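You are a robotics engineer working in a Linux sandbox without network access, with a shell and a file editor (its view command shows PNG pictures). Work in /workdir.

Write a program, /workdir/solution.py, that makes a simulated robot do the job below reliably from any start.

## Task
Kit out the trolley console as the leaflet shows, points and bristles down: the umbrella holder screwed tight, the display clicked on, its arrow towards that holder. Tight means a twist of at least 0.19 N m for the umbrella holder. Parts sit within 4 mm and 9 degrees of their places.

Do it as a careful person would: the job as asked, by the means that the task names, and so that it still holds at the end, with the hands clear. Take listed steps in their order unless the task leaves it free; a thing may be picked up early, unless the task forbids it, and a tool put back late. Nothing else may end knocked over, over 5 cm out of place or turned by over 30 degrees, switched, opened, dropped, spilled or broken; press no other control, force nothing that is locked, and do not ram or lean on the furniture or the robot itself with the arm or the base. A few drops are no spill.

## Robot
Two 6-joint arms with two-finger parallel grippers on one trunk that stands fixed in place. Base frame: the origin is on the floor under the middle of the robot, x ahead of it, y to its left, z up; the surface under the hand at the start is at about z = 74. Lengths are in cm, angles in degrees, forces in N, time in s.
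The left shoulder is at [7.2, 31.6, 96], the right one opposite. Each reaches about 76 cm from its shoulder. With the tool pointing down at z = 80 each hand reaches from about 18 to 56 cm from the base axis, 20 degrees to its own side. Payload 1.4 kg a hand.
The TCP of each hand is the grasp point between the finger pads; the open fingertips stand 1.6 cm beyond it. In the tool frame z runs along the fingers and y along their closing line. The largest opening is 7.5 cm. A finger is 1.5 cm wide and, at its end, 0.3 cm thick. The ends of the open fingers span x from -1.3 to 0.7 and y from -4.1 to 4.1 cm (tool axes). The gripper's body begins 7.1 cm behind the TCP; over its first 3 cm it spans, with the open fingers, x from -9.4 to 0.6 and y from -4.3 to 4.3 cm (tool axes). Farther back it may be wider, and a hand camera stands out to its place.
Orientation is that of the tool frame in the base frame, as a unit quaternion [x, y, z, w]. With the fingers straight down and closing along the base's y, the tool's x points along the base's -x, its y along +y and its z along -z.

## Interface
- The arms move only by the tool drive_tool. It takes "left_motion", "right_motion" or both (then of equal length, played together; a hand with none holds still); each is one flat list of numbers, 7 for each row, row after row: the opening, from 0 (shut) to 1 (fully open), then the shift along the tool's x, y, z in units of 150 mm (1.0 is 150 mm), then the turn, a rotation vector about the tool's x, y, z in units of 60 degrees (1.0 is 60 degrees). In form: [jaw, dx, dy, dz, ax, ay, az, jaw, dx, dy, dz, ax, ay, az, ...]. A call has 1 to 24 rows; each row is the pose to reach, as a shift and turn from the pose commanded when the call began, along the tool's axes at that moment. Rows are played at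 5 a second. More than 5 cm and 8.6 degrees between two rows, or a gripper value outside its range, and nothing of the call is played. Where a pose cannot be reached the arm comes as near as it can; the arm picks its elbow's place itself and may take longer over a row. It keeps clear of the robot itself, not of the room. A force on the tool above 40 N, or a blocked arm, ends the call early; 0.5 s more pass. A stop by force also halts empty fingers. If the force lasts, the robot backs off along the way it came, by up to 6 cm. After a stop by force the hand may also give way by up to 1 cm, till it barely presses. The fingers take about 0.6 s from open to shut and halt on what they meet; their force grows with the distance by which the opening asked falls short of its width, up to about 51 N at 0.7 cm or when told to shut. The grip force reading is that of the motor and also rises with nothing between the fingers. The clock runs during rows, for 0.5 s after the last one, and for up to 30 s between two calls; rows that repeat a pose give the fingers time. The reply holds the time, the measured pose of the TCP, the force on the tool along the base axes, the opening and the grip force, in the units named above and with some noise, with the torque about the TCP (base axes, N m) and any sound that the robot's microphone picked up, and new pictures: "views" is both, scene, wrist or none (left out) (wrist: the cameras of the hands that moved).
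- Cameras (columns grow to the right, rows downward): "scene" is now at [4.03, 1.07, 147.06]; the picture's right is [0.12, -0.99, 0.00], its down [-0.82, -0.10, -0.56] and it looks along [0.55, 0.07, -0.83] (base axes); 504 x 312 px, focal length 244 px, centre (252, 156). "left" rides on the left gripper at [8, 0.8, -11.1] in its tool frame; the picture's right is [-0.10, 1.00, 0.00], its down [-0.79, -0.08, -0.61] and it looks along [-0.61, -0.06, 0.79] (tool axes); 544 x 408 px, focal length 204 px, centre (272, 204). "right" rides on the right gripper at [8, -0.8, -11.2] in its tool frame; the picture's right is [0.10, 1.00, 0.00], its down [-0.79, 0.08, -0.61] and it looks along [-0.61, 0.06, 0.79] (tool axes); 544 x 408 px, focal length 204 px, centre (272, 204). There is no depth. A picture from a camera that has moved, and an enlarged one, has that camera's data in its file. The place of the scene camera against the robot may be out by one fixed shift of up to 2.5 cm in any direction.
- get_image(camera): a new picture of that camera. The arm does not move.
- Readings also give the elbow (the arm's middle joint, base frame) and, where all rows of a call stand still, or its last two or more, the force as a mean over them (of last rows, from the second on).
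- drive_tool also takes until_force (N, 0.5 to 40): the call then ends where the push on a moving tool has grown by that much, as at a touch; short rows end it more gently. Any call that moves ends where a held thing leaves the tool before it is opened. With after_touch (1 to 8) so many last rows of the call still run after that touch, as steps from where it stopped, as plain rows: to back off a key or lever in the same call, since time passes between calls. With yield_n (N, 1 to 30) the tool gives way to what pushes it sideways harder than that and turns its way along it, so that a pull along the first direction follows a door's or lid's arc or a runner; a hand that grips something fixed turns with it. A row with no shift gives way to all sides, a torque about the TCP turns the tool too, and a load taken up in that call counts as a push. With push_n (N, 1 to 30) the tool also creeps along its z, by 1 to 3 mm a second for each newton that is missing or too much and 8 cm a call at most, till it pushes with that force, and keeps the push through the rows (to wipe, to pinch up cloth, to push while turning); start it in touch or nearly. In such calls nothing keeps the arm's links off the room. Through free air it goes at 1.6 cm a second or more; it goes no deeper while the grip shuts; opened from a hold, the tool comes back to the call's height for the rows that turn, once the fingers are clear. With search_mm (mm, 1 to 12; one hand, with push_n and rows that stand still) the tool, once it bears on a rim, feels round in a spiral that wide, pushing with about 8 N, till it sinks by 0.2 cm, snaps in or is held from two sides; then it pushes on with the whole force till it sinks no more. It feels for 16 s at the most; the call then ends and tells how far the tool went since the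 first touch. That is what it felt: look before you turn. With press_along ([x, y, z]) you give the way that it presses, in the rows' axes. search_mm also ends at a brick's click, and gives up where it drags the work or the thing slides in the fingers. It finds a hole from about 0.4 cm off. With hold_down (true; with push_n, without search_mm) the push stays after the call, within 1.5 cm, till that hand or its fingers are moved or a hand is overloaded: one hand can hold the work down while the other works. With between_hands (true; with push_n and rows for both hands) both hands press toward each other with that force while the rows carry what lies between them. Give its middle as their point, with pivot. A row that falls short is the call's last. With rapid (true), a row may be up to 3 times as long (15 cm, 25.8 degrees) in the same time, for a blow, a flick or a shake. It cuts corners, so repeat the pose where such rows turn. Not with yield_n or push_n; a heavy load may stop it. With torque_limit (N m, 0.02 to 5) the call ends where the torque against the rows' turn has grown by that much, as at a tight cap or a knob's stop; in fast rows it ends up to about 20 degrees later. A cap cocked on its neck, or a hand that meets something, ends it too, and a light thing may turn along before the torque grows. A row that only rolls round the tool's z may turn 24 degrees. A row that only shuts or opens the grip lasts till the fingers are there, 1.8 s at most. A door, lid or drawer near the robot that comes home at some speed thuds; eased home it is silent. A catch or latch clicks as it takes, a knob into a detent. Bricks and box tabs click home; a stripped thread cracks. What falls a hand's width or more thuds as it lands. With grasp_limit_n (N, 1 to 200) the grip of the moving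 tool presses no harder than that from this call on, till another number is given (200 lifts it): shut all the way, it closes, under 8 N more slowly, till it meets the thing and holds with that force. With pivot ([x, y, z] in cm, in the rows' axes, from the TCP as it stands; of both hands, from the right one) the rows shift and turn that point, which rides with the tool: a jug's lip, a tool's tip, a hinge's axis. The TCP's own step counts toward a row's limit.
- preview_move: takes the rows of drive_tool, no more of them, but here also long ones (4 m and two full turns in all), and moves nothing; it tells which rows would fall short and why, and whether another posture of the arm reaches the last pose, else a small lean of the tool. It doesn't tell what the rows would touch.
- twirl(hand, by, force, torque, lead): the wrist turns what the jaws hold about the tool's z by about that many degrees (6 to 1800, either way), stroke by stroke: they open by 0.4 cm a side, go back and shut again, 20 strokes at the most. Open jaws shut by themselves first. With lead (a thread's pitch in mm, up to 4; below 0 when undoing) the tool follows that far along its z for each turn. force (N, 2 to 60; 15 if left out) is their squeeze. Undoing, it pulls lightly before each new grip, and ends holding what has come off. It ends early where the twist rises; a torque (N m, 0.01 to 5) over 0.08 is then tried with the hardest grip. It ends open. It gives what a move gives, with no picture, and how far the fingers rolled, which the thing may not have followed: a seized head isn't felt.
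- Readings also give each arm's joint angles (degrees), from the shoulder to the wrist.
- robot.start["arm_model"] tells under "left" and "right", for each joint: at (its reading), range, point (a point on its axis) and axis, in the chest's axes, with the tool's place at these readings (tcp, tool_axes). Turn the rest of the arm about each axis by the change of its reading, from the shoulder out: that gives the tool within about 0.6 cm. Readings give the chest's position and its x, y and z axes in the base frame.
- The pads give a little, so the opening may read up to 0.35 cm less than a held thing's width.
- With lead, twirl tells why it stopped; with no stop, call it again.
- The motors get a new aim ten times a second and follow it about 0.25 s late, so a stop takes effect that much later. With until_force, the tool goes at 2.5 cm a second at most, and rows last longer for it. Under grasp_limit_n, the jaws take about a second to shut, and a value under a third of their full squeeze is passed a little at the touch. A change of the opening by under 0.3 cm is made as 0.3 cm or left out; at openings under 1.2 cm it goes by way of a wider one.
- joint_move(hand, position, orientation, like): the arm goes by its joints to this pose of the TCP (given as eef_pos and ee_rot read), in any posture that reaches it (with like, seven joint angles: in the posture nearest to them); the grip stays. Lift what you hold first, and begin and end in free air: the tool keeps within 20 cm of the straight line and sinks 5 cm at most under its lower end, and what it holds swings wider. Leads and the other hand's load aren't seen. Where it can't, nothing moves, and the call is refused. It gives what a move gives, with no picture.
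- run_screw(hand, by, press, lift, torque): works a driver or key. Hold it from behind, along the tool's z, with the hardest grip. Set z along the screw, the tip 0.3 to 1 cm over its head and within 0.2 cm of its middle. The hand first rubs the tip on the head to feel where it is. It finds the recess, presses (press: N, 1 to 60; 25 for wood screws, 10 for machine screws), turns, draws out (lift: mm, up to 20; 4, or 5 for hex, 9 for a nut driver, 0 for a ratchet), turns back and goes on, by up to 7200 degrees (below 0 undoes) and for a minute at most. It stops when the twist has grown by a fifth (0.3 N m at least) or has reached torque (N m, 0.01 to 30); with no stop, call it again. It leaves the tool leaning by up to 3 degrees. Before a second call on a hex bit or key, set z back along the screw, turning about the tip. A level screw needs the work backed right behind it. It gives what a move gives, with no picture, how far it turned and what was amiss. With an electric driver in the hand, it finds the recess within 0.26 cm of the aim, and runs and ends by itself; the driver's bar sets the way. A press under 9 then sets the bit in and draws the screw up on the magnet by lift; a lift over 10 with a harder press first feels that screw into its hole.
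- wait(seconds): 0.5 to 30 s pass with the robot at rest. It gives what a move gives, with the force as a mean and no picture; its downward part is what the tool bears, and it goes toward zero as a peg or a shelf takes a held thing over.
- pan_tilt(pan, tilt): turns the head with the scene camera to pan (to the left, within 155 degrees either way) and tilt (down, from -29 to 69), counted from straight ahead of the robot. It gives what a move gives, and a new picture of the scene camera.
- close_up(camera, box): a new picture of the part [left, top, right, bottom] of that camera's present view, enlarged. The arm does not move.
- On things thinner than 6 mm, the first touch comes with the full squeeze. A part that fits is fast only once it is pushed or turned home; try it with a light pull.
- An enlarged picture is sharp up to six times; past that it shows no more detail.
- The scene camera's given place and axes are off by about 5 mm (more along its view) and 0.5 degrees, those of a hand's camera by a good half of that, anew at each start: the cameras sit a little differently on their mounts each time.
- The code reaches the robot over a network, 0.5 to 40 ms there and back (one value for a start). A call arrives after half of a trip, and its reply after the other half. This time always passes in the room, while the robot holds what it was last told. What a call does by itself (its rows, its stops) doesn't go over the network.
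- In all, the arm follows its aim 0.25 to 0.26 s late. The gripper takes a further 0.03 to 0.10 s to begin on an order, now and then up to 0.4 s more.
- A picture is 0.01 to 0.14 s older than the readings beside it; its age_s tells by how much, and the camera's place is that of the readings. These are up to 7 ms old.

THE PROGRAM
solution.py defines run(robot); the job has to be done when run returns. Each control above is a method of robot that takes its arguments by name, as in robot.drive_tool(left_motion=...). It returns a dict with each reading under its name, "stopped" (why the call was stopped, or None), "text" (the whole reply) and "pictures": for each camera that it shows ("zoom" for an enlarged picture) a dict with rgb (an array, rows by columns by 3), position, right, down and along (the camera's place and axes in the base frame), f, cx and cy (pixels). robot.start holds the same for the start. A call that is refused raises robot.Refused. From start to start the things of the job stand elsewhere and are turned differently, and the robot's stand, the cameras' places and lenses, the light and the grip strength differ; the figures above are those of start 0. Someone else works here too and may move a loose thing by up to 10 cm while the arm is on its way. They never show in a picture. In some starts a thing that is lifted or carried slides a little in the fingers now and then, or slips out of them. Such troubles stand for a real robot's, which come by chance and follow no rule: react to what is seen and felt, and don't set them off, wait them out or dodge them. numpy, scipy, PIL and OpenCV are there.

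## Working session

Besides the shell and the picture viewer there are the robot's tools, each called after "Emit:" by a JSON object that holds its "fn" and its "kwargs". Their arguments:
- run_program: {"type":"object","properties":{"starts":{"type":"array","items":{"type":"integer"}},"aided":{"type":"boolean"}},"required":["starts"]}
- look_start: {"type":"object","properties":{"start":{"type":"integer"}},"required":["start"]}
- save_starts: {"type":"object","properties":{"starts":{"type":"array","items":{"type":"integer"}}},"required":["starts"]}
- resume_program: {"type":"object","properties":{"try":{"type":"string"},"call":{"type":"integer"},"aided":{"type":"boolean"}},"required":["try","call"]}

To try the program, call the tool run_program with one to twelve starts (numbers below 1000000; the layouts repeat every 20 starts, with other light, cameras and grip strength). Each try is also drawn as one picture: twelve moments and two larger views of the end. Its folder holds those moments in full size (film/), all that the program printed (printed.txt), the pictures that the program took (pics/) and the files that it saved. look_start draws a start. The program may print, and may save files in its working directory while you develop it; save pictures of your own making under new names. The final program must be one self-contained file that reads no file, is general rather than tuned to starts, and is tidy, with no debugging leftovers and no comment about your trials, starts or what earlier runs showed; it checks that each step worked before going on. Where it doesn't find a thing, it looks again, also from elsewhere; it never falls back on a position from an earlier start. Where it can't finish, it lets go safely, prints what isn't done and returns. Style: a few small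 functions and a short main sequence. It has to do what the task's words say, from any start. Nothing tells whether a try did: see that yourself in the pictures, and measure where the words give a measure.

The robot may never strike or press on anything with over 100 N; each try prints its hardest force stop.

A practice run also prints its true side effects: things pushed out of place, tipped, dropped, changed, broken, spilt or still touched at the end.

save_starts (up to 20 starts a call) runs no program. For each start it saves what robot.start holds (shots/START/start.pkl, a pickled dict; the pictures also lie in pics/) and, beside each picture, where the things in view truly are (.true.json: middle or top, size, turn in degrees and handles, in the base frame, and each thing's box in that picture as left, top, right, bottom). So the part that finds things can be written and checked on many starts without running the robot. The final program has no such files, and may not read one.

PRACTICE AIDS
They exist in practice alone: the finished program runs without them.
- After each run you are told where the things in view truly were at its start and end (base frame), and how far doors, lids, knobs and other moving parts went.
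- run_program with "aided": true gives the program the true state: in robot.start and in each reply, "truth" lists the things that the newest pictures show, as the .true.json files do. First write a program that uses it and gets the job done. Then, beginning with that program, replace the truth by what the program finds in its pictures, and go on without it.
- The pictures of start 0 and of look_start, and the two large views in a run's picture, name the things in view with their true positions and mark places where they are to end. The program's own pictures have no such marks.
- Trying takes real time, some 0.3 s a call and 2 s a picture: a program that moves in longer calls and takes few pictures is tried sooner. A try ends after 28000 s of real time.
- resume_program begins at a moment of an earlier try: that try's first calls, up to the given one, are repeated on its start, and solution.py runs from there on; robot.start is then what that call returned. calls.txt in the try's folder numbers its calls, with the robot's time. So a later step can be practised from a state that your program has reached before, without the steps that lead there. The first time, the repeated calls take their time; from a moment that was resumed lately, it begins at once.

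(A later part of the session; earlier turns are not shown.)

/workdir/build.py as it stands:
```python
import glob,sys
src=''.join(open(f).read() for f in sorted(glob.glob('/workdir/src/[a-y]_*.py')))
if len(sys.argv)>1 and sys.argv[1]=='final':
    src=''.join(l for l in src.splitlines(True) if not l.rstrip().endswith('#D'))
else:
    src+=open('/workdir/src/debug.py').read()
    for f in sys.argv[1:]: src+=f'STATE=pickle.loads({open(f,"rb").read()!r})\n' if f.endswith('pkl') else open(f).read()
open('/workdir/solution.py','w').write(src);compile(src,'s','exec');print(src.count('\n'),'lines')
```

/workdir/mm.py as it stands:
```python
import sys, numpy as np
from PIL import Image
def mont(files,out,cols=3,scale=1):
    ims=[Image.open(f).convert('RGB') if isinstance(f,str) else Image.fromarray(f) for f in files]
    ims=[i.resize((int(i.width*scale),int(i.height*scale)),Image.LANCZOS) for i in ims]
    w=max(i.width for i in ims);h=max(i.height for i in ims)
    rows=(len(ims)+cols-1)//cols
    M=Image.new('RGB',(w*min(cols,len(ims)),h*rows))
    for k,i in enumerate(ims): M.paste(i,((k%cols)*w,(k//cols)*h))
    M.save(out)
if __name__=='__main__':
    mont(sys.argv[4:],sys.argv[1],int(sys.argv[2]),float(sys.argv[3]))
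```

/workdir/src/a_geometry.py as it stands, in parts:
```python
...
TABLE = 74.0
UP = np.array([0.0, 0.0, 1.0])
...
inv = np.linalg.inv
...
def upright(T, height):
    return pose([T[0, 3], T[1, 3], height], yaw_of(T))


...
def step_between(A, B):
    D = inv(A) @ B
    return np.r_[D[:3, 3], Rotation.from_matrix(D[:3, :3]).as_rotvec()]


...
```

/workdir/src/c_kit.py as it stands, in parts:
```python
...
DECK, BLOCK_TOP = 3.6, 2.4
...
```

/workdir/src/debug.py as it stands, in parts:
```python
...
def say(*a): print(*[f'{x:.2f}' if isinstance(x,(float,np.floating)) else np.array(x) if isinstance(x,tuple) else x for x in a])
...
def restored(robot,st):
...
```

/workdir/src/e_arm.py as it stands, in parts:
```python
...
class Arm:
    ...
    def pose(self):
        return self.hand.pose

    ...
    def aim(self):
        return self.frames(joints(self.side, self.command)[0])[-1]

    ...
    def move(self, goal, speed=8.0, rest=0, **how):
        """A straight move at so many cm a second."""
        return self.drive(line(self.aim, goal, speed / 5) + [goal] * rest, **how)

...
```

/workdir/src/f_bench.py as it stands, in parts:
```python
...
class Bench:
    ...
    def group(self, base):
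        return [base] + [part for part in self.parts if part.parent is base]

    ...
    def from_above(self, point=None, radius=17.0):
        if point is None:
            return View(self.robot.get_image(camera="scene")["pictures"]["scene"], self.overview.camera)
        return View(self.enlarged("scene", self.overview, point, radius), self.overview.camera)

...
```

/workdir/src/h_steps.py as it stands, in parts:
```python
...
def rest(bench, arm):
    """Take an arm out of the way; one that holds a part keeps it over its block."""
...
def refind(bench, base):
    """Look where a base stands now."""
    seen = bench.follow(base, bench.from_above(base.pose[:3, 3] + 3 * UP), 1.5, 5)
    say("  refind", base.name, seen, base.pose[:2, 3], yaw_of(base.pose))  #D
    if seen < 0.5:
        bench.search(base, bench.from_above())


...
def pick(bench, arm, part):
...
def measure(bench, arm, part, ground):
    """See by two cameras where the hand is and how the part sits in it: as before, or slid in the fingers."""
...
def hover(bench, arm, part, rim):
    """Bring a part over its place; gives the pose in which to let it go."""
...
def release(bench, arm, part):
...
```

```bash
cd /workdir && N=100 W=130 X="route|\] look|reach|refind|waiting|lifted" ./pt 21 "short tee 2" | tail -8; for s in 20 23 25 26 31 32; do echo "### $s"; for k in 1 2; do N=200 W=130 X="route|\] look|reach|refind|waiting|lifted" ./pt $s "short tee $k" | tail -5; done; done; ls runs/019_start21/film runs/019_start21/pics | tail -8
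```

```text
 step 7 [.1 .05 -.46 -.11 .15 .16] .34 [.3 .5 4.8]
 [238] short tee 2 .90 80 [-.01 -. . -.01 .06 .02]
 step 8 [-.06 -.01 .19 -.09 .07 .14] -.06 [1.6 -1.3 -.9]
 step 8 [-.15 .02 -.03 -.09 .07 .14] .07 [-5.5 7.3 -.4]
 step 8 [-.04 -.01 -.36 .07 .05 .15] .09 [3. -3.4 2.3]
 step 8 [-. -.04 -.52 .14 -.04 .14] .28 [2.8 -3.8 4.]
 down [.21 -.01 .69 .14 -.04 .14] [-1.5 -.4 8.5] False
 [240] seated short tee 2 .51 44 [-.01 -.01 .01 .48 -.3 .]
### 20
 step 11 [.33 .19 .01 -.09 .11 -.52] .11 [2.2 -3.7 5.]
Trouble: the short tee 1 does not go in
 TRUTH marker chip [33.6, .9, 78.5] -82.00 30
 TRUTH pitch fork [40.2, -20.7, 78.2] -62.00 3
FAILED short tee 1
 step 10 [.09 .3 .34 -.34 -.16 -.77] .09 [1.1 -1.1 .6]
 step 10 [.07 .28 .18 -.4 -.01 -.76] .28 [2.1 -2.2 6.]
 [646] short tee 2 .90 63 [-. .01 -. .1 -.04 -.01]
 step 11 [.4 .13 .34 -.34 -.37 -.82] .09 [-1.3 .6 .3]
 step 11 [.42 .14 .15 -.34 -.37 -.82] .25 [-2.2 3.4 2.1]
### 23
 step 2 [-.13 -.15 -.31 .13 .52 -.16] .14 [-7.1 10.3 1.]
 step 2 [-.15 -.06 -.47 .26 .43 -.13] .33 [-4.1 4.7 3.1]
 TEXT 708 stopped in row 4 (left hand): the force on the tool changed by as much as was asked; the commanded pose now lies on the 
 down [.09 -.02 2.1 .32 -.15 -.01] [-4.5 8. -2.3] stopped in row 4 (left hand): the force on the tool changed by as much as was as
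 [204] seated short tee 1 .51 40 [.01 -. .09 .17 .62 -.03]
 step 1 [-.3 -.02 -.57 .12 .61 .25] -.12 [2.5 -4.6 1.4]
 step 1 [-.29 .03 -.7 .25 .63 .16] .10 [-3.2 4. 3.5]
 TEXT 748 stopped in row 3 (left hand): the force on the tool changed by as much as was asked; the commanded pose now lies on the 
 down [-.25 .01 1.96 .27 .52 .17] [-3. 3.5 -.2] stopped in row 3 (left hand): the force on the tool changed by as much as was aske
 [220] seated short tee 2 .47 39 [. -. .01 .25 .29 -.05]
### 25
Trouble: the short tee 1 is not in the fingers
hover 26.17 [-58.79 55.05 59.26 57.62 -.84 7.3]
 [232] short tee 1 .18 71 [-. -.03 -. .09 -. -.]
Trouble: the short tee 1 is not in the fingers
FAILED short tee 1
 step 9 [-.76 -.5 .08 -.1 .31 -.9] .18 [.3 -.7 5.4]
 [343] short tee 2 .89 80 [.01 . -. -.11 -.01 -.]
 step 10 [-.4 -.58 .32 -.06 .02 -.82] .07 [-.9 -.5 .2]
 step 10 [-.41 -.61 .14 -.06 .02 -.82] .24 [.9 -.8 7.2]
 [345] short tee 2 .85 80 [-. -.01 -. -.03 -.12 -.01]
### 26
 step 1 [.06 -.08 -.23 -.03 .17 -.01] .22 [3.8 -5.5 2.4]
 step 1 [.06 -.03 -.34 -.02 .15 .08] .46 [-3.1 4.5 3.6]
 TEXT 664 stopped in row 3 (left hand): the force on the tool changed by as much as was asked; the commanded pose now lies on the 
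 down [.11 .01 2.22 -.02 .15 .08] [-5.7 6.6 -3.9] stopped in row 3 (left hand): the force on the tool changed by as much as was as
 [201] seated short tee 1 .43 62 [.01 -. -. .03 .35 .02]
 step 9 [.14 .01 -.21 .03 -.2 -.14] .24 [-2.5 3.2 .3]
 step 9 [.11 -. -.37 .03 -.2 -.14] .43 [-3.3 3.1 3.6]
 TEXT 845 stopped in row 3 (left hand): the force on the tool changed by as much as was asked; the commanded pose now lies on the 
 down [-.03 .09 2.1 .03 -.2 -.14] [-5. 5.9 -1.6] stopped in row 3 (left hand): the force on the tool changed by as much as was ask
 [258] seated short tee 2 .49 57 [-. -. .02 .08 .08 -.01]
### 31
 step 11 [-.12 -.61 -. -.25 -.05 .21] .10 [-.6 .2 1.6]
 step 11 [-.11 -.6 -.02 -.17 .03 .21] .44 [.7 -1.6 8.3]
Trouble: the short tee 1 does not go in
FAILED short tee 1
 TEXT 1126 heard: thud
hover 29.61 [-42.85 45.28 77.78 53.86 -4.6 -83.02]
 [362] short tee 2 .02 73 [. . . -.01 . -.]
Trouble: the short tee 2 is not in the fingers
 TRUTH short tee [47.4, 45.7, 77.1] -87.00 4
FAILED short tee 2
### 32
 TRUTH marker chip [58.3, -8.7, 74.2] 151.00 0
 TRUTH marker chip [31.2, -7.4, 78.1] -111.00 5
 TRUTH pitch fork [49.7, -38.1, 78.2] -88.00 3
 TRUTH groove cleaner [34.0, -12.5, 79.5] 35.00 5
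FAILED short tee 1
 TRUTH marker chip [58.3, -8.7, 74.2] 151.00 0
 TRUTH marker chip [31.2, -7.4, 78.1] -111.00 5
 TRUTH pitch fork [49.7, -38.1, 78.2] -88.00 3
 TRUTH groove cleaner [34.0, -12.5, 79.5] 35.00 5
FAILED short tee 2
899_zoom.json
899_zoom.png
900_zoom.json
900_zoom.png
904_scene.json
904_scene.png
905_zoom.json
905_zoom.png
```

View /workdir/runs/019_start21/pics/905_zoom.png

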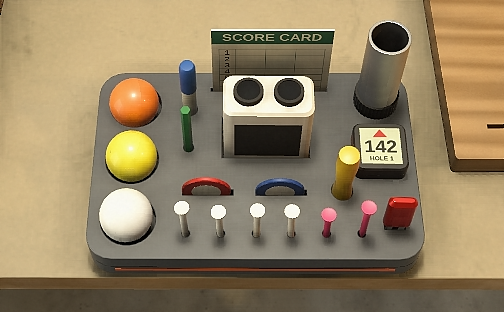

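```bash
cd /workdir && ls runs/019_start21/film; ls pics | head; ls shots | head -30; cat shots/0/pics/000_scene.true.json | head -60
```

```text
00_0s.png
01_42s.png
02_87s.png
03_131s.png
04_190s.png
05_275s.png
06_388s.png
07_540s.png
08_744s.png
09_874s.png
10_1024s.png
11_1085s.png
a.png
b.png
m0.png
m1.png
0
1
10
11
12
13
14
15
16
17
18
19
2
3
4
5
6
7
8
9
{"time_s": 0.0, "things": [{"name": "trolley console", "centre": [54.5, 10.0, 76.4], "size": [27.0, 17.6, 4.9], "yaw": -90.0, "tilt": 0, "foot_top_z": [74.0, 78.9], "box": [200, 124, 266, 174]}, {"name": "match ball", "centre": [55.8, 34.0, 78.0], "size": [4.3, 4.3, 4.3], "yaw": -166.0, "tilt": 20, "foot_top_z": [75.3, 80.7], "box": [170, 129, 182, 141]}, {"name": "match ball", "centre": [52.8, 46.1, 78.0], "size": [4.3, 4.3, 4.3], "yaw": -116.0, "tilt": 36, "foot_top_z": [74.5, 81.5], "box": [134, 132, 147, 144]}, {"name": "match ball", "centre": [54.3, 40.0, 78.0], "size": [4.3, 4.3, 4.3], "yaw": -66.0, "tilt": 62, "foot_top_z": [74.5, 81.5], "box": [152, 131, 165, 143]}, {"name": "long tee", "centre": [36.4, 42.4, 77.9], "size": [1.1, 1.1, 7.0], "yaw": -76.0, "tilt": 0, "foot_top_z": [74.4, 81.4]}, {"name": "long tee", "centre": [38.5, 33.9, 77.9], "size": [1.1, 1.1, 7.0], "yaw": -76.0, "tilt": 0, "foot_top_z": [74.4, 81.4]}, {"name": "long tee", "centre": [39.5, 29.6, 77.9], "size": [1.1, 1.1, 7.0], "yaw": -76.0, "tilt": 0, "foot_top_z": [74.4, 81.4]}, {"name": "long tee", "centre": [41.8, 39.2, 77.9], "size": [1.1, 1.1, 7.0], "yaw": -76.0, "tilt": 0, "foot_top_z": [74.4, 81.4]}, {"name": "short tee", "centre": [37.4, 38.2, 77.1], "size": [1.1, 1.1, 5.4], "yaw": -76.0, "tilt": 0, "foot_top_z": [74.4, 79.8]}, {"name": "short tee", "centre": [40.8, 43.5, 77.1], "size": [1.1, 1.1, 5.4], "yaw": -76.0, "tilt": 0,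 "foot_top_z": [74.4, 79.8]}, {"name": "score pencil", "centre": [42.8, 35.0, 78.9], "size": [0.7, 0.7, 8.9], "yaw": -76.0, "tilt": 2, "foot_top_z": [74.4, 83.3], "box": [154, 156, 164, 169]}, {"name": "marker pen", "centre": [43.9, 30.7, 79.2], "size": [1.4, 1.4, 9.6], "yaw": -76.0, "tilt": 0, "foot_top_z": [74.4, 84.0], "box": [168, 152, 178, 168]}, {"name": "marker chip", "centre": [48.7, 34.1, 76.4], "size": [4.0, 4.0, 0.3], "yaw": -76.0, "tilt": 90, "foot_top_z": [74.3, 78.5], "box": [165, 150, 177, 155]}, {"name": "marker chip", "centre": [46.6, 42.9, 76.4], "size": [4.0, 4.0, 0.3], "yaw": -76.0, "tilt": 90, "foot_top_z": [74.3, 78.5], "box": [138, 153, 150, 157]}, {"name": "pitch fork", "centre": [39.9, -20.0, 78.2], "size": [2.2, 0.9, 7.6], "yaw": -62.0, "tilt": 1, "foot_top_z": [74.4, 82.0], "box": [330, 185, 341, 197]}, {"name": "groove cleaner", "centre": [42.2, -24.5, 78.9], "size": [1.8, 1.8, 9.1], "yaw": -62.0, "tilt": 0, "foot_top_z": [74.4, 83.5], "box": [344, 177, 357, 193]}]}
```

```bash
cd /workdir && grep -l "short tee" runs/*/printed.txt; for r in 017 018; do for k in 1 2; do N=200 W=130 X="route|\] look|reach|refind|waiting|lifted" ./pt 17 "short tee $k" $r | tail -7; done; done
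```

```text
runs/002_start10/printed.txt
runs/003_start0/printed.txt
runs/003_start12/printed.txt
runs/003_start6/printed.txt
runs/009_start13/printed.txt
runs/019_start20/printed.txt
runs/019_start21/printed.txt
runs/019_start23/printed.txt
runs/019_start25/printed.txt
runs/019_start26/printed.txt
runs/019_start31/printed.txt
runs/019_start32/printed.txt
```

View /workdir/runs/019_start21/film.png

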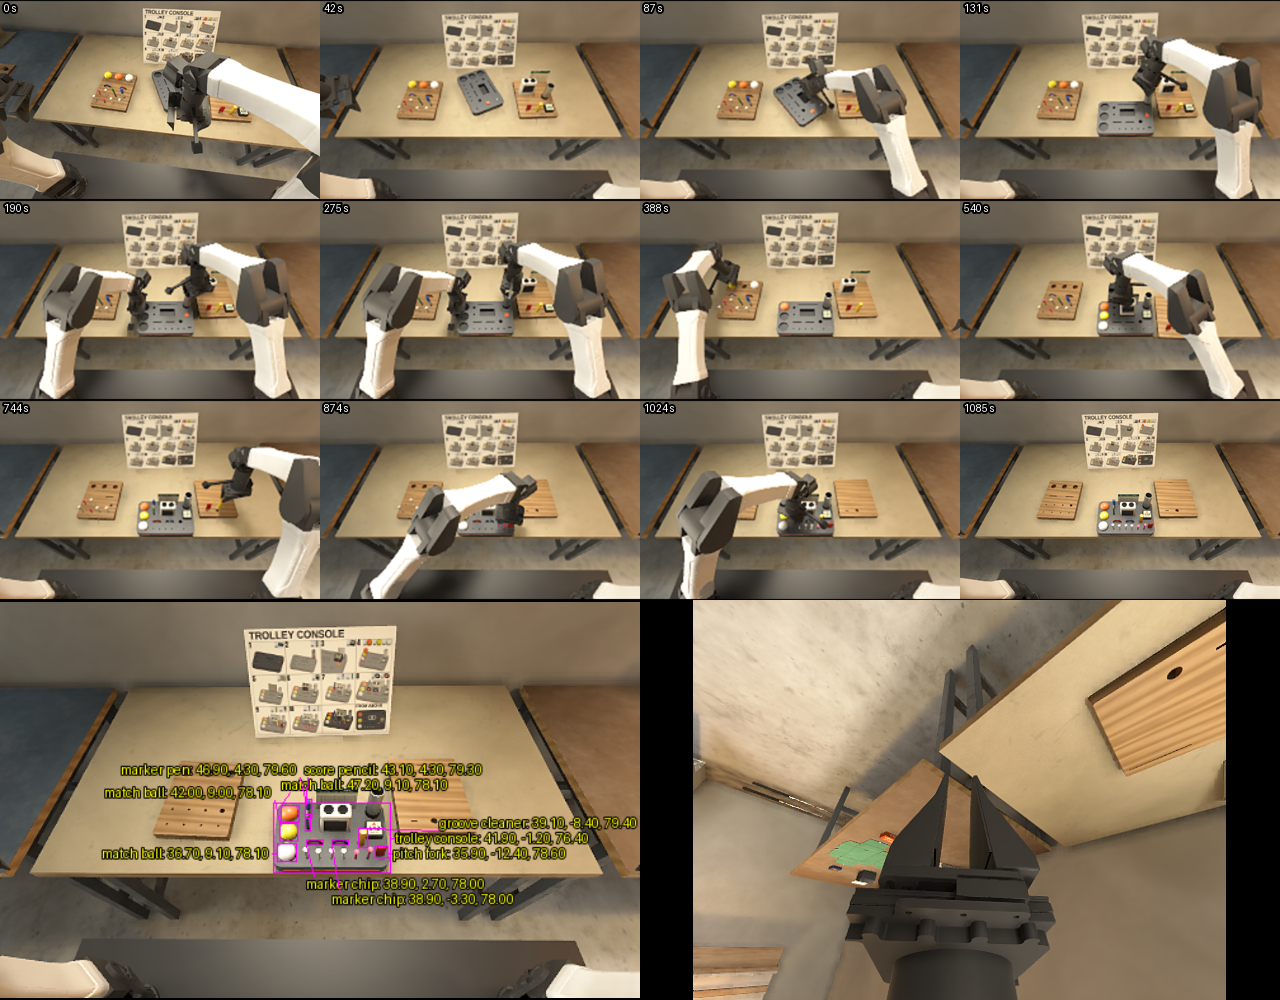

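```bash
cd /workdir && cat > src/exp5.py <<'E'
@guarded
def run(robot):
    b=restored(robot,STATE)
    for p in b.parts[13:15]:
        arm=b.left
        rest(b,b.right)
        pick(b,arm,p)
        refind(b,b.console)
        rim=TABLE+DECK
        seat=hover(b,arm,p,rim)
        arm.move(upright(seat, rim + 0.35) @ inv(p.local), speed=3)
        measure(b, arm, p, b.group(b.console))
        for h in np.arange(0.25,-5,-0.25):
            arm.move(upright(seat, rim + h) @ inv(p.local), speed=0.8)
            say(' step',h,step_between(upright(seat, rim), p.pose) * [1, 1, 1, 57, 57, 57], arm.pose[2, 3] - arm.aim[2, 3], arm.force,arm.opening)
            if arm.force[2]>25: break
        release(b,arm,p)
        r=robot.get_image(camera='scene')
        for t in r['truth']:
            if 'tee' in t['name']: say(t)
    rest(b,b.left)
    b.from_above(b.console.pose[:3,3]+4*UP,13)
    r=robot.pan_tilt(pan=0,tilt=40)
    for box in ([195,100,315,190],[250,150,310,190],[200,150,260,190]): robot.close_up(camera='scene',box=box)
E
python3 build.py runs/019_start21/cp599.pkl src/exp5.py
```

```text
1398 lines
```

Emit:
{"fn": "resume_program", "kwargs": {"try": "019_start21", "call": 599, "aided": true}}

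```text
start 21: the program ran to its end; ended at 923 s after 103 calls; force stops 0; side effects: none; picture: runs/020_start21/film.png
truly, at the start (base frame, cm): trolley console middle [59.0, 1.9, 76.4], turned -156.0 degrees; match ball middle [61.3, 26.7, 78.0], turned 177.0 degrees; match ball middle [61.9, 39.1, 78.0], turned -133.0 degrees; match ball middle [61.6, 32.9, 78.0], turned -83.0 degrees; long tee middle [45.1, 40.2, 77.9], turned -93.0 degrees; long tee middle [44.7, 31.4, 77.9], turned -93.0 degrees; long tee middle [44.5, 27.0, 77.9], turned -93.0 degrees; long tee middle [49.4, 35.6, 77.9], turned -93.0 degrees; short tee middle [44.9, 35.8, 77.1], turned -93.0 degrees; short tee middle [49.6, 40.0, 77.1], turned -93.0 degrees; score pencil middle [49.2, 31.3, 78.9], turned -93.0 degrees; marker pen middle [49.0, 26.8, 79.2], turned -93.0 degrees; marker chip middle [54.6, 28.7, 76.4], turned -93.0 degrees; marker chip middle [55.0, 37.7, 76.4], turned -93.0 degrees; pitch fork middle [45.6, -22.3, 78.2], turned -88.0 degrees; groove cleaner middle [45.7, -27.3, 78.9], turned -88.0 degrees
truly, at the end (base frame, cm): trolley console middle [41.9, -1.2, 76.4], turned -90.0 degrees; match ball middle [36.7, 9.1, 78.1], turned 180.0 degrees; match ball middle [42.0, 9.0, 78.1], turned -100.0 degrees; match ball middle [47.2, 9.1, 78.1], turned -79.0 degrees; long tee middle [45.1, 40.2, 77.9], turned -93.0 degrees; long tee middle [44.8, 31.4, 77.9], turned -93.0 degrees; short tee middle [35.3, -6.9, 77.5], turned -165.0 degrees; score pencil middle [43.1, 4.3, 79.3], turned 60.0 degrees; marker pen middle [46.9, 4.3, 79.6], turned -46.0 degrees; marker chip middle [38.9, 2.7, 78.0], turned -90.0 degrees; marker chip middle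 [38.9, -3.3, 78.0], turned -91.0 degrees; pitch fork middle [36.0, -12.4, 78.6], turned 90.0 degrees; groove cleaner middle [39.1, -8.4, 79.4], turned 33.0 degrees; laser finder middle [44.2, -2.3, 79.9], turned -91.0 degrees; score card middle [49.2, -2.7, 80.3], turned -90.0 degrees; distance display middle [42.3, -11.6, 78.5], turned -91.0 degrees
```

```bash
cd /workdir && W=150 ./lg 21 020 | grep -v -E "route|\] look|reach|refind"; ls runs/020_start21/pics | tail -12
```

```text
short tee 1 heading 90 lean 8 merit 45.94
 [199] waiting short tee 1 .88 22 [-. . -. -.24 -.17 -.]
gripped .97 57.60
 [202] short tee 1 .80 61 [.04 -.1 -.08 -.94 -.66 .04]
 SLID .70
lifted .97 [.2 -.7 -1.] [.23 -.21 -.18]
hover 26.91 [-54.76 63.88 46.01 62.53 3.2 22.48]
 [205] short tee 1 .80 81 [.01 -.05 -.02 -.57 .44 .03]
 [207] short tee 1 .82 83 [-. -.02 -. -.38 .38 .04]
 step .25 [.08 -.06 .48 .05 .26 -.16] .23 [1. -2. .8] .97
 step .00 [.14 .01 .31 .21 .24 -.16] .31 [1.8 -2.6 1.2] .97
 step -.25 [.06 .06 -.01 .05 .27 -.16] .24 [-2.9 4.2 .1] .97
 step -.50 [.06 .04 -.28 .05 .27 -.16] .22 [3.1 -5.2 2.6] .97
 step -.75 [.09 -.02 -.45 -.04 .19 -.01] .30 [-5. 6.9 .1] .97
 step -1.00 [.08 -.01 -.47 .05 .27 -.16] .53 [2.7 -4. 5.8] .97
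 step -1.25 [.05 -.02 -.62 .21 .23 -.] .63 [-5.5 6.5 4.8] .97
 step -1.50 [.07 -.02 -.75 .21 .23 -.] .75 [-3.2 3.8 6.9] .97
 step -1.75 [.11 -.04 -.89 .21 .24 -.16] .86 [1.2 -.7 9.5] .97
 step -2.00 [.11 -.06 -1.06 .05 .27 -.16] .94 [-2.7 2.1 9.3] .97
 step -2.25 [.06 -.02 -1.34 .21 .23 -.] .91 [2.5 -3.4 8.8] .97
 step -2.50 [.07 -.03 -1.6 .05 .25 -.] .90 [-3.5 2.9 9.1] .97
 step -2.75 [.07 -.03 -1.79 .05 .25 -.] .96 [-.2 -.2 10.6] .97
 step -3.00 [.09 -. -2.13 .21 .23 -.] .87 [3.7 -3.4 9.1] .97
 step -3.25 [.08 -.02 -2.27 .05 .25 -.] .98 [-3.1 4.6 8.8] .97
 step -3.50 [.11 .02 -2.54 .21 .24 -.16] .96 [-.8 .6 9.1] .97
 step -3.75 [.1 -. -2.89 .21 .23 -.] .86 [1.9 -2.6 10.] .97
 step -4.00 [.05 -.04 -2.95 .05 .25 -.] 1.05 [.2 -.6 12.9] .97
 step -4.25 [.11 -.04 -3. .02 .09 -.02] 1.25 [.3 -.3 16.1] .97
 step -4.50 [.1 -.04 -3.05 .21 .23 -.] 1.45 [1.6 -2.1 19.7] .97
 step -4.75 [.09 -.05 -3.1 .21 .23 -.] 1.65 [-1.4 -.6 21.4] .97
 [209] seated short tee 1 .72 48 [-.01 -. .11 .62 -1.02 -.01]
{'name': 'long tee', 'centre': [45.1, 40.2, 77.9], 'size': [1.1, 1.1, 7.0], 'yaw': -93.0, 'tilt': 0, 'foot_top_z': [74.4, 81.4]}
{'name': 'long tee', 'centre': [44.8, 31.4, 77.9], 'size': [1.1, 1.1, 7.0], 'yaw': -93.0, 'tilt': 0, 'foot_top_z': [74.4, 81.4]}
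{'name': 'long tee', 'centre': [44.6, 27.0, 77.9], 'size': [1.1, 1.1, 7.0], 'yaw': -93.0, 'tilt': 0, 'foot_top_z': [74.4, 81.4]}
{'name': 'long tee', 'centre': [49.4, 35.6, 77.9], 'size': [1.1, 1.1, 7.0], 'yaw': -93.0, 'tilt': 0, 'foot_top_z': [74.4, 81.4]}
{'name': 'short tee', 'centre': [35.3, -9.7, 77.5], 'size': [1.1, 1.1, 5.4], 'yaw': -165.0, 'tilt': 1, 'foot_top_z': [74.8, 80.2]}
{'name': 'short tee', 'centre': [49.6, 40.0, 77.1], 'size': [1.1, 1.1, 5.4], 'yaw': -93.0, 'tilt': 0, 'foot_top_z': [74.4, 79.8]}
short tee 2 heading 75 lean 8 merit 46.33
 [211] waiting short tee 2 .94 23 [-. . -. -.08 -.02 -.]
gripped .95 57.10
 [214] short tee 2 .82 63 [.03 -.07 .01 -.38 .01 -.05]
lifted .95 [3.3 1.8 -2.] [.13 -.14 -.31]
hover 27.59 [-53.64 55.44 61.65 55.69 4.81 38.47]
 [217] short tee 2 .90 66 [.02 -.08 -.01 -.87 -.17 .02]
 SLID .85
 [219] short tee 2 .90 66 [-.01 -.01 .01 -.22 -.02 .02]
 step .25 [-. .21 .51 .26 .42 -.27] .26 [-1.3 .3 .3] .95
 step .00 [.01 .16 .25 .1 .46 -.27] .25 [1. -1.5 .5] .95
 step -.25 [.05 .11 -.03 .16 .36 -.28] .22 [.4 -1.2 -.1] .95
 step -.50 [.09 .05 -.3 . .41 -.28] .20 [-4.5 6.5 .4] .95
 step -.75 [.06 .02 -.37 . .41 -.28] .38 [-1.4 .3 3.5] .95
 step -1.00 [.07 .01 -.6 .04 .56 -.19] .39 [2.4 -2.4 5.9] .95
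 step -1.25 [-.01 -.02 -.66 -.05 .51 -.28] .59 [-4.4 3.9 6.3] .95
 step -1.50 [.04 -.04 -.82 -.05 .51 -.28] .68 [.4 -1.7 8.8] .95
 step -1.75 [.04 -.03 -1.08 .01 .41 -.28] .67 [. -2. 7.8] .95
 step -2.00 [.05 -.02 -1.27 . .41 -.28] .73 [-.7 .1 8.5] .95
 step -2.25 [.02 -.02 -1.56 .1 .46 -.27] .69 [1. -1.1 8.3] .95
 step -2.50 [.01 -.01 -1.74 -.06 .5 -.11] .76 [-2.3 2. 7.6] .95
 step -2.75 [.03 -.01 -1.97 -.1 .34 -.13] .78 [. 1.6 7.7] .95
 step -3.00 [.04 -.01 -2.17 -.1 .34 -.13] .83 [-1.3 .8 8.8] .95
 step -3.25 [.03 .02 -2.5 -.1 .34 -.13] .75 [.1 .3 7.4] .95
 step -3.50 [-.04 -.04 -2.81 -.06 .5 -.11] .69 [-.9 -.7 9.6] .95
 step -3.75 [. -.03 -2.86 -.1 .34 -.13] .89 [-1.5 1.9 11.] .95
 step -4.00 [.04 -.05 -2.89 -.1 .34 -.13] 1.11 [1.1 -2.4 16.3] .95
 step -4.25 [.04 -.07 -2.96 -.06 .5 -.11] 1.29 [.2 -1.5 19.8] .95
 step -4.50 [.04 -.09 -3.01 -.06 .5 -.11] 1.49 [.3 -1.5 23.2] .95
 step -4.75 [.02 -.1 -3.07 -.06 .5 -.11] 1.68 [-3.6 2.6 24.4] .95
 [221] seated short tee 2 .69 33 [-.01 -. -. .52 -.37 -.01]
{'name': 'long tee', 'centre': [45.1, 40.2, 77.9], 'size': [1.1, 1.1, 7.0], 'yaw': -93.0, 'tilt': 0, 'foot_top_z': [74.4, 81.4]}
{'name': 'long tee', 'centre': [44.8, 31.4, 77.9], 'size': [1.1, 1.1, 7.0], 'yaw': -93.0, 'tilt': 0, 'foot_top_z': [74.4, 81.4]}
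{'name': 'long tee', 'centre': [44.6, 27.0, 77.9], 'size': [1.1, 1.1, 7.0], 'yaw': -93.0, 'tilt': 0, 'foot_top_z': [74.4, 81.4]}
{'name': 'long tee', 'centre': [49.4, 35.6, 77.9], 'size': [1.1, 1.1, 7.0], 'yaw': -93.0, 'tilt': 0, 'foot_top_z': [74.4, 81.4]}
{'name': 'short tee', 'centre': [35.3, -9.7, 77.5], 'size': [1.1, 1.1, 5.4], 'yaw': -165.0, 'tilt': 1, 'foot_top_z': [74.8, 80.2]}
{'name': 'short tee', 'centre': [35.3, -6.9, 77.5], 'size': [1.1, 1.1, 5.4], 'yaw': -165.0, 'tilt': 1, 'foot_top_z': [74.8, 80.2]}
real 119.61 cpu 6.28 pics 31
 
746_scene.json
746_scene.png
750_zoom.json
750_zoom.png
751_scene.json
751_scene.png
752_zoom.json
752_zoom.png
753_zoom.json
753_zoom.png
754_zoom.json
754_zoom.png
```

```bash
cd /workdir && grep -l search_mm runs/*/solution.py; python3 mm.py pics/a.png 2 1.5 runs/020_start21/pics/75[0234]_zoom.png; N=60 W=120 X="route|\] look|refind|lifted" ./pt 20 "blue chip"
```

```text
===== blue chip call 520 clock 696.30
blue chip heading 0 lean 8 merit 46.19
 [163] waiting blue chip .88 31 [-. -. . -.49 -.02 -.19]
 reach [-.31 .22 -.13 -.11 .01 .82] [-.1 .3 2.8]
gripped .22 50.90
 [166] blue chip .86 47 [.12 .01 .01 .34 .41 .48]
 SLID .81
hover 27.52 [-49.9 37.42 94.7 42.13 6.29 39.54]
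 [169] blue chip .78 71 [-.01 . .04 .05 -.17 .17]
 [171] blue chip .87 66 [-.01 .01 .01 -.23 -.06 -.34]
 step 0 [-.05 -.31 .32 .23 .24 -.78] .07 [-.6 -1.5 -.1]
 step 0 [-.03 -.3 .01 .23 .24 -.78] .11 [-.3 -.8 2.5]
 step 0 [-.06 -.33 -.05 .15 .16 -.79] .39 [2.1 -2.4 9.1]
 [173] blue chip .86 76 [-. . . .08 -.01 -.21]
 step 1 [-.1 -.34 .18 .04 .35 -.51] -.07 [-.5 .2 -.9]
 step 1 [-.06 -.33 -. .03 .19 -.5] .10 [.8 -.4 .9]
 step 1 [-.06 -.41 -.12 .04 .35 -.51] .33 [-2.9 1.7 7.3]
 [175] blue chip .84 82 [-. .01 . .07 -.03 -.14]
 step 2 [-. -.35 .22 -.03 .37 -.65] -.03 [-1.9 2.9 .]
 step 2 [.03 -.32 -.02 -.02 .21 -.81] .08 [3.2 -2.7 2.1]
 step 2 [-.01 -.32 -.12 .14 .36 -.79] .33 [3.1 -2. 9.4]
 [177] blue chip .84 83 [. . -.02 .05 .06 -.06]
 step 3 [-.12 -.28 .17 -.02 .2 -.57] -.08 [.6 -1.7 .9]
 step 3 [-.1 -.29 -.03 .06 .11 -.64] .07 [1.8 -1.6 3.2]
 step 3 [-.13 -.3 -.09 .06 .28 -.56] .36 [2.4 -3.1 8.3]
 [179] blue chip .79 73 [-.01 .01 -.02 -.33 .03 -.13]
 step 4 [-.09 -.47 .13 .27 .2 -.45] -.12 [1.9 -1.8 .5]
 step 4 [-.04 -.48 -.03 .35 .11 -.44] .07 [-1.6 2.6 2.8]
 step 4 [-.1 -.44 -.11 .36 .27 -.6] .34 [-1.8 3.9 8.9]
 [181] blue chip .84 74 [.01 -. .03 .26 -.01 .09]
 step 5 [.03 -.25 .3 .2 .21 -.79] .05 [-1.2 1.4 2.3]
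 step 5 [.08 -.26 -.01 .12 .13 -.8] .09 [-.5 .3 1.8]
 step 5 [.05 -.31 -.09 .12 .29 -.8] .36 [1.1 -2.6 9.]
 [183] blue chip .79 72 [-. . . .16 -.04 -.03]
 step 6 [-.14 -.46 .16 -.03 .28 -.86] -.09 [1. -.4 .4]
 step 6 [-.13 -.44 -.04 .05 .2 -.85] .06 [1.6 -2.6 2.8]
 step 6 [-.16 -.48 -.1 -.03 .28 -.86] .35 [2.8 -4.2 9.4]
 [185] blue chip .85 75 [. . . . .03 -.04]
 step 7 [.02 -.39 .26 -.07 .14 -.88] .01 [-1. 1.5 .2]
 step 7 [.05 -.42 -.03 -.07 .13 -.8] .07 [.1 -.5 1.1]
 step 7 [.02 -.47 -.09 -.07 .29 -.8] .36 [2.6 -3.2 9.2]
 [187] blue chip .80 77 [-.01 . . .07 -.06 .02]
 step 8 [-.14 -.31 .11 -.2 .39 -.75] -.15 [.7 -.8 .5]
 step 8 [-.13 -.25 -.04 -.13 .15 -.74] .06 [.9 -.8 3.4]
 step 8 [-.13 -.25 -.11 -.04 .22 -.74] .34 [-2. .4 8.]
 [189] blue chip .85 72 [. . .01 -.01 .01 -.01]
 step 9 [-.19 -.57 .12 -.08 .14 -.79] -.13 [2.1 -1.6 .2]
 step 9 [-.11 -.59 -.05 . .05 -.78] .05 [-2.1 1.1 1.3]
 step 9 [-.14 -.57 -.14 . .06 -.78] .31 [3.1 -2.5 9.5]
 [191] blue chip .84 73 [-. . -. -.07 -.02 -.01]
 step 10 [.13 -.29 .2 .09 .07 -.7] -.05 [-2.6 2.3 .6]
 step 10 [.17 -.33 -.05 .09 .07 -.7] .05 [-.3 .4 1.8]
 step 10 [.15 -.33 -.12 .09 .07 -.7] .33 [1.1 -1.3 9.4]
 [193] blue chip .79 72 [. -. -. .08 .02 -.02]
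 step 11 [-.19 -.4 .16 .03 .29 -.68] -.09 [.4 -1.7 -.2]
 step 11 [-.23 -.32 -.02 .19 .13 -.67] .08 [-.6 -.4 .3]
 step 11 [-.27 -.34 -.13 .04 .29 -.85] .32 [2. -2. 9.]
Trouble: the blue chip does not go in
hover 27.88 [-49.48 36.95 95.11 41.45 7.86 40.61]
 [196] blue chip .83 72 [-. . .01 .06 -.05 -.03]
```

View /workdir/pics/a.png

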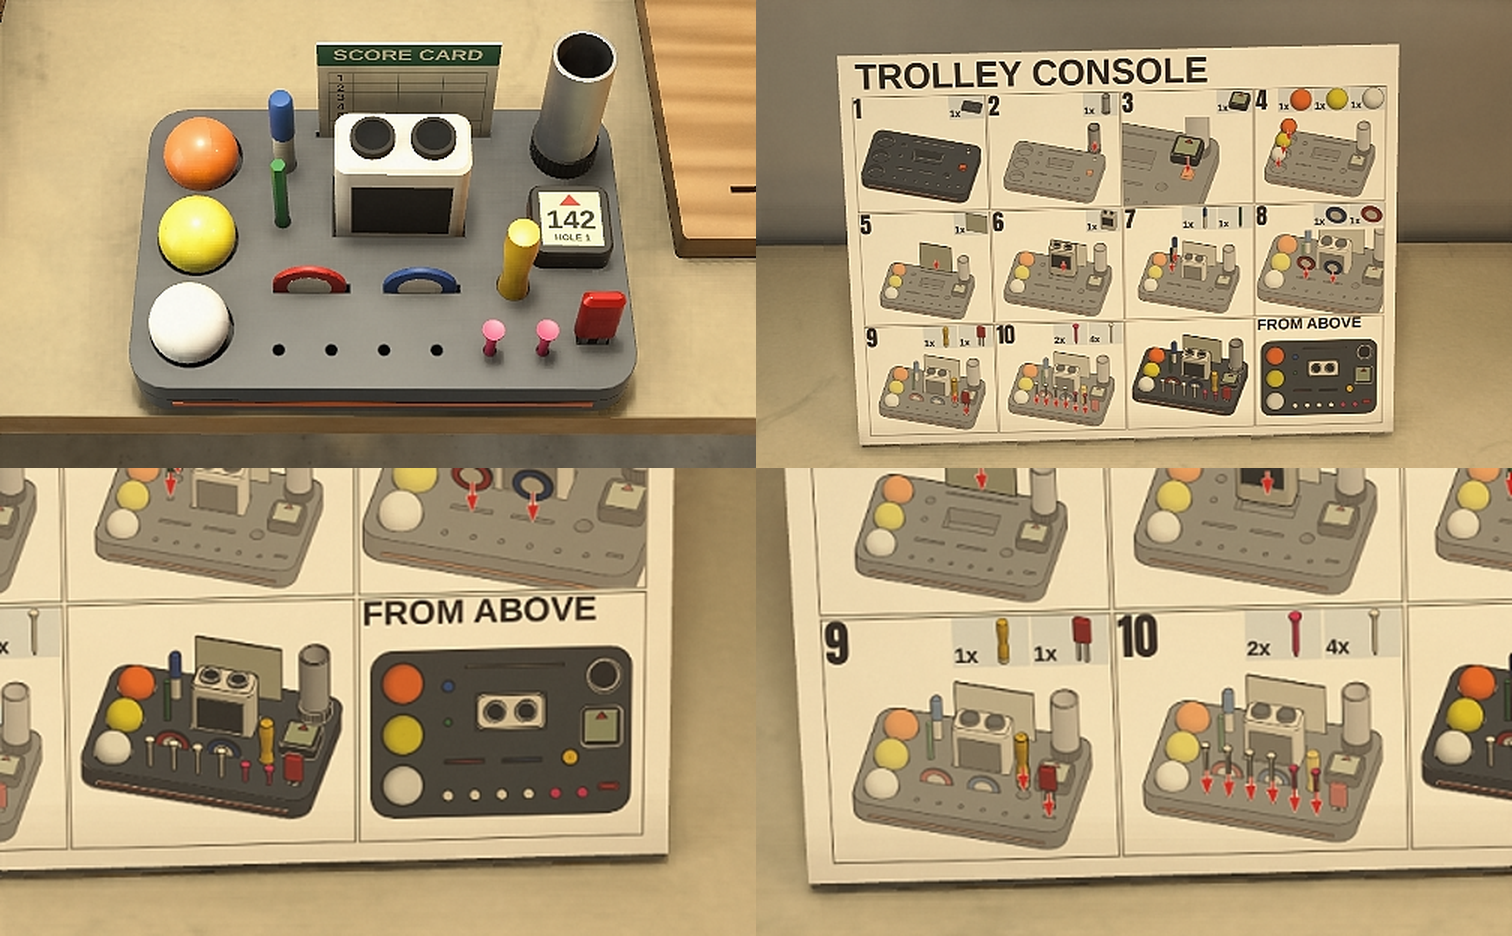

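```bash
cd /workdir && N=12 W=130 X="route" ./pt 25 "short tee 1"; N=14 W=130 X="route" ./pt 20 "pitch fork";  N=70 W=150 X="route|\] look| step" ./pt 32 "score card"
```

```text
===== short tee 1 call 623 clock 810.70
short tee 1 heading 90 lean 8 merit 45.71
 [214] look .62 929 [-.07 .05 .16 -.12 .5 .25]
 [215] waiting short tee 1 .81 22 [-. . -. -.13 -.1 -.]
 [216] look .67 451 [.08 .1 .14 .15 -.01 -.11]
 reach [-.29 -.5 -.99 -.02 -.08 .89] [-.3 -.2 13.6]
 [217] look .68 449 [.02 .11 .06 .09 -. -.09]
 reach [-.23 -.44 -.99 -.21 -.23 1.05] [1.4 -.3 17.5]
 [218] look .68 451 [.01 .01 .04 .07 -.02 -.05]
 reach [-.18 -.36 -.98 -.37 -.29 1.09] [2. -1. 17.3]
gripped .00 36.10
 [219] look .71 687 [-.05 -.16 .05 -.09 .19 .15]
===== pitch fork call 1251 clock 1300.00
pitch fork heading 0 lean 15 merit 46.67
 [413] look .68 475 [-.08 -.02 .17 .31 -.76 .05]
 [414] waiting pitch fork .23 43 [-. .01 . -.56 -.18 -.08]
Trouble: the pitch fork is not where it was
 TRUTH marker chip [33.6, .9, 78.5] -82.00 31
 refind console .70 [35.86 1.42] -89.49
 refind gear block .71 [51.1 -22.73] -61.92
 refind tee block .73 [47.62 36.94] -76.39
pitch fork heading 0 lean 15 merit 46.67
 [415] look .68 472 [.17 .04 -.05 -.05 -.12 -.22]
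 [416] waiting pitch fork .25 45 [-. .01 . -.64 -.06 -.04]
Trouble: the pitch fork is not where it was
 TRUTH marker chip [33.6, .9, 78.5] -82.00 31
===== score card call 266 clock 425.70
score card heading 0 lean 0 merit -1.00
tow [-12 0 0] 20.00 2.00 .80
 [82] waiting groove cleaner .84 40 [-. -. -. -.08 -.36 -.02]
 reach [.15 -.07 .04 -.8 -.41 -.1] [-3.6 .7 1.3]
 reach [.12 .03 .04 -.01 -.01 -.1] [-6. 2.8 1.1]
 drag [.02 .15 .06 .32 -.2 .01] [.15 .43] [4.3 -2.1 3.6] [-.07 -.03 -.01] 1.54 None
 drag [.11 .3 .13 .73 .04 -.29] [.37 1.12] [-4.8 2.9 1.7] [-.07 -.06 .02] 1.54 None
 drag [.24 .83 .23 1.29 -.37 -.17] [1.06 2.47] [7.8 -3.4 .4] [-.08 -.03 .01] 1.54 None
 drag [.36 1.55 .38 2.49 -.48 -.35] [2.33 5.05] [1.9 1.6 .2] [-.03 -.16 .02] 1.54 None
 drag [.32 1.05 .35 2.1 -.37 -.5] [3.16 7.24] [10.5 -1.3 -.3] [-.01 -.16 .07] 1.54 None
 drag [-.11 -.62 -.15 -.95 .35 -.14] [2.65 6.28] [1.7 1.1 .6] [.06 -.41 -.07] 1.54 None
 drag [.06 .93 .29 1.54 -.09 -.03] [3.39 7.8] [10.8 -2.3 .9] [.02 -.19 -.06] 1.54 None
 drag [-.07 -.5 -.05 -.62 .06 .12] [2.97 7.16] [9.1 -1.3 -.7] [.03 -.28 -.03] 1.54 None
 drag [.01 -.09 -.05 -.29 .24 -.05] [2.92 6.85] [8.5 -3. .6] [.11 -.24 .03] 1.54 None
 drag [.03 .17 .03 .36 -.07 -.05] [3.05 7.22] [8.9 -1.1 .3] [.05 -.26 -.02] 1.54 None
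 drag [.04 .07 .07 .36 -.06 -.05] [3.08 7.59] [8.3 -.5 .5] [. -.32 .01] 1.54 None
 refind console .80 [43.4 -10.39] -89.50
 refind gear block .58 [47.01 -41.63] -88.49
 refind tee block .76 [53.92 18.86] -61.65
score card heading 180 lean -8 merit 44.08
resync [.89 2.3]
 [86] waiting score card .84 37 [. -.01 -. 1.12 .02 -.14]
 reach [-.29 .8 -.11 -1.31 -.33 -.56] [1.9 -.9 1.]
 reach [-.2 .78 .01 -1.47 -.32 -.76] [-4.6 1.5 .6]
gripped .06 57.80
 [90] score card .65 102 [.22 .09 -.08 .87 1.22 -.43]
 SLID .54
lifted .06 [-9.8 1.3 -.5] [-1.01 .2 -.26]
 refind console .80 [43.4 -10.39] -89.50
hover 29.98 [27.98 62.36 46.63 74.45 5.29 -62.77]
resync [1. 2.11]
 [93] score card .81 227 [-.09 .06 -.04 -1.08 -1.36 -.04]
 [95] score card .84 222 [.01 .01 -.02 -.12 .15 -.11]
 [97] score card .86 224 [. -.01 . .09 . .02]
 [99] score card .81 228 [. -. -.1 -.09 -.31 .01]
 [101] score card .86 223 [-. . .07 .05 .2 -.01]
 [103] score card .82 229 [-. -. .02 .07 .03 .01]
 [105] score card .84 226 [-.01 .01 .02 -.07 -.09 .01]
 [107] score card .85 227 [.01 -.01 -.04 .08 .12 -.01]
 [109] score card .84 230 [-. -. .02 .05 -.05 .02]
 [111] score card .86 221 [-.01 .01 .01 -.11 -.11 -.02]
 TEXT 363 stopped in row 2 (right hand): the force on the tool changed by as much as was asked; the commanded pose now lies on the row's line, as far 
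 down [.08 -.18 1.83 -.43 -.19 -.05] [.5 . -1.] stopped in row 2 (right hand): the force on the tool changed by as much as was asked; the commanded po
 [113] seated score card .79 271 [.01 .02 .15 2.17 .36 -.06]
```

```bash
cd /workdir && N=60 W=150 X="route|\] look" ./pt 32 "laser finder"
```

```text
===== laser finder call 367 clock 527.20
laser finder heading 180 lean 8 merit 46.48
 [115] waiting laser finder .80 164 [.02 .02 . . -. -.31]
 reach [.05 -.1 -.07 .03 -.26 -.2] [-.3 -.7 1.5]
 reach [.03 .09 .1 -.35 -.34 .22] [2.9 -1. -.5]
gripped 3.72 58.60
 [119] laser finder .68 555 [.07 .02 -.06 .59 -.61 -.17]
lifted 3.72 [3.4 -.8 -1.7] [-.06 .12 -.1]
 refind console .77 [43.39 -10.39] -89.49
hover 27.61 [26.18 42.05 80.6 53.67 -7.13 -64.58]
 [122] laser finder .71 535 [.03 -.01 -.03 .1 .22 .19]
 [124] laser finder .72 534 [.01 -.01 -. .16 .12 .17]
 step 0 [-.07 -. .35 -.06 -.02 -.36] .10 [-1.3 -.3 -.2]
 step 0 [.02 -.06 -.01 -.14 -.1 -.35] .09 [-3. -1.7 -1.5]
 step 0 [.03 -.06 -.4 -.14 -.1 -.35] .05 [-6. -2.7 -2.2]
 step 0 [-.03 -.04 -.75 .02 -.1 -.37] .05 [-.4 .2 -.3]
 down [-.04 .01 .19 .02 -.1 -.37] [-4.1 -1.7 -.4] False
 [126] seated laser finder .85 401 [.04 -.02 .02 -.3 .45 -.06]
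 [128] waiting groove cleaner .84 39 [. -. -. .09 -.05 -.01]
 reach [.17 -.05 -.09 -.36 -.19 .12] [.2 -.3 .3]
 drag [-.46 -1.53 -.42 -2.83 .8 .27] [1.29 2.79] [-8.5 .9 2.9] [-.01 .02 -.06] 1.57 None
 drag [-.62 -2.11 -.54 -3.65 .65 .93] [2.97 6.61] [-8.9 2. 1.8] [.06 .28 .01] 1.57 None
 drag [.02 -.24 -.02 -.44 .06 -.09] [3.14 7.04] [-.2 -1.8 3.9] [-.06 .43 .04] 1.57 None
 drag [-.13 -.69 -.18 -1.09 .22 .27] [3.69 8.19] [-12.6 2.3 4.5] [-.12 .24 .] 1.57 None
 drag [.16 .23 .07 .18 -.31 -.16] [3.47 7.93] [-12.1 1.8 2.] [-.01 .29 .] 1.57 None
 drag [-.01 -.87 -.2 -1.35 -.03 .08] [4.14 9.26] [-13.6 1.2 5.3] [-.02 .25 -.06] 1.57 None
 drag [.07 .35 .07 .5 -.18 -.31] [3.86 8.7] [-12.7 1.5 5.3] [-.06 .25 -.01] 1.57 None
 drag [-.07 -.25 -.05 -.37 .41 -.04] [4.07 9.12] [-13. 1.4 3.5] [-.07 .28 -.02] 1.57 None
 drag [-.13 -.58 -.17 -1.1 .35 .26] [4.51 10.29] [-15.7 .7 3.7] [-.04 .3 -.02] 1.57 None
 drag [.08 1.12 .4 2.1 -.4 .11] [3.66 8.17] [1.5 -2.6 5.2] [-.08 .51 -.02] 1.57 None
 drag [.16 1.05 .33 1.79 -.07 -.22] [2.83 6.38] [-1.5 .1 3.3] [-.01 .33 .03] 1.54 None
 refind console .77 [43.4 -10.39] -89.50
 refind gear block .79 [58.7 -41.93] -88.24
 refind tee block .76 [53.92 18.86] -61.65
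```

```bash
cd /workdir && N=24 W=150 X="xxx" ./pt 32 "marker pen"; ./lg 32 | grep -E "refind console|=====|TEXT" | awk '/marker pen/{on=1} on' | cut -c1-120 | head -30
```

```text
===== marker pen call 422 clock 592.50
marker pen heading 0 lean 22 merit 45.44
route 1 60.35 [3.5 3.5 3.5 3.5 3.5 3.5 3.5 3.5 2.67 2.37]
 [130] look .75 893 [-.02 -.09 .09 .02 .04 .22]
 [131] waiting marker pen .91 51 [. -. . -.14 -.04 .02]
 [132] look .71 404 [-.03 -.06 .08 -.25 .06 -.3]
 reach [.13 -.35 -.01 .18 .14 .56] [-7.4 3. .2]
gripped 1.23 58.80
 [133] look .64 497 [-.07 -.02 -.04 -.01 .14 .03]
 [134] marker pen .86 124 [.01 -.14 .03 -.27 -.18 .19]
lifted 1.23 [-5.9 2.2 -1.6] [-.24 -.03 -.23]
 refind console .77 [43.4 -10.39] -89.49
hover 29.52 [-41.63 61.88 43.98 51.48 .73 7.47]
route 8 44.49 [1.53 1.99 3.16 2.53 3.47 2.64 2.59 1.77 1.49 1.49]
 [135] look .83 718 [-.07 -.02 -.21 .28 -.15 -.12]
 [136] look .73 936 [. .23 -.11 -.12 -.39 -.25]
 [137] marker pen .90 170 [.02 -.01 -.01 -.21 .06 .17]
 [138] look .73 910 [.02 -.02 .03 -.02 -.03 -.02]
 [139] marker pen .89 178 [.01 -. -.01 .05 -.04 .1]
 step 0 [-.39 -.34 -.06 .35 .61 -.45] -.30 [-2.3 1.3 .3]
 step 0 [-.39 -.33 -.1 .33 .34 -.5] .01 [2.1 -1. 4.9]
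 [140] look .73 909 [.02 -.04 . -.06 -.02 .03]
 [141] marker pen .88 177 [.01 . -.02 .1 .05 .09]
 step 1 [-.24 -.37 .13 .3 .21 -.69] -.12 [7.3 -5.4 .7]
===== marker pen call 422 clock 592.50
 refind console .77 [43.4 -10.39] -89.49
 refind console .77 [43.4 -10.39] -89.50
 refind console .76 [43.4 -10.39] -89.50
 refind console .77 [43.4 -10.39] -89.50
 refind console .77 [43.4 -10.39] -89.51
 refind console .76 [43.4 -10.39] -89.51
 refind console .76 [43.4 -10.39] -89.52
===== score pencil call 747 clock 839.80
 refind console .76 [43.4 -10.4] -89.51
 refind console .76 [43.4 -10.39] -89.52
 refind console .76 [43.4 -10.4] -89.52
 refind console .76 [43.4 -10.4] -89.52
 refind console .76 [43.4 -10.4] -89.52
 refind console .77 [43.4 -10.4] -89.52
 refind console .76 [43.41 -10.4] -89.52
===== blue chip call 1065 clock 1075.30
 refind console .76 [43.41 -10.4] -89.52
 refind console .76 [43.41 -10.4] -89.52
 refind console .76 [43.41 -10.4] -89.52
 refind console .76 [43.41 -10.4] -89.52
 refind console .76 [43.41 -10.4] -89.52
 refind console .76 [43.41 -10.4] -89.52
 refind console .76 [43.41 -10.4] -89.52
===== red chip call 1382 clock 1319.10
 refind console .74 [43.4 -10.41] -89.52
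 refind console .74 [43.4 -10.41] -89.52
 refind console .74 [43.4 -10.41] -89.52
 refind console .74 [43.4 -10.41] -89.52
 refind console .74 [43.4 -10.41] -89.51
```

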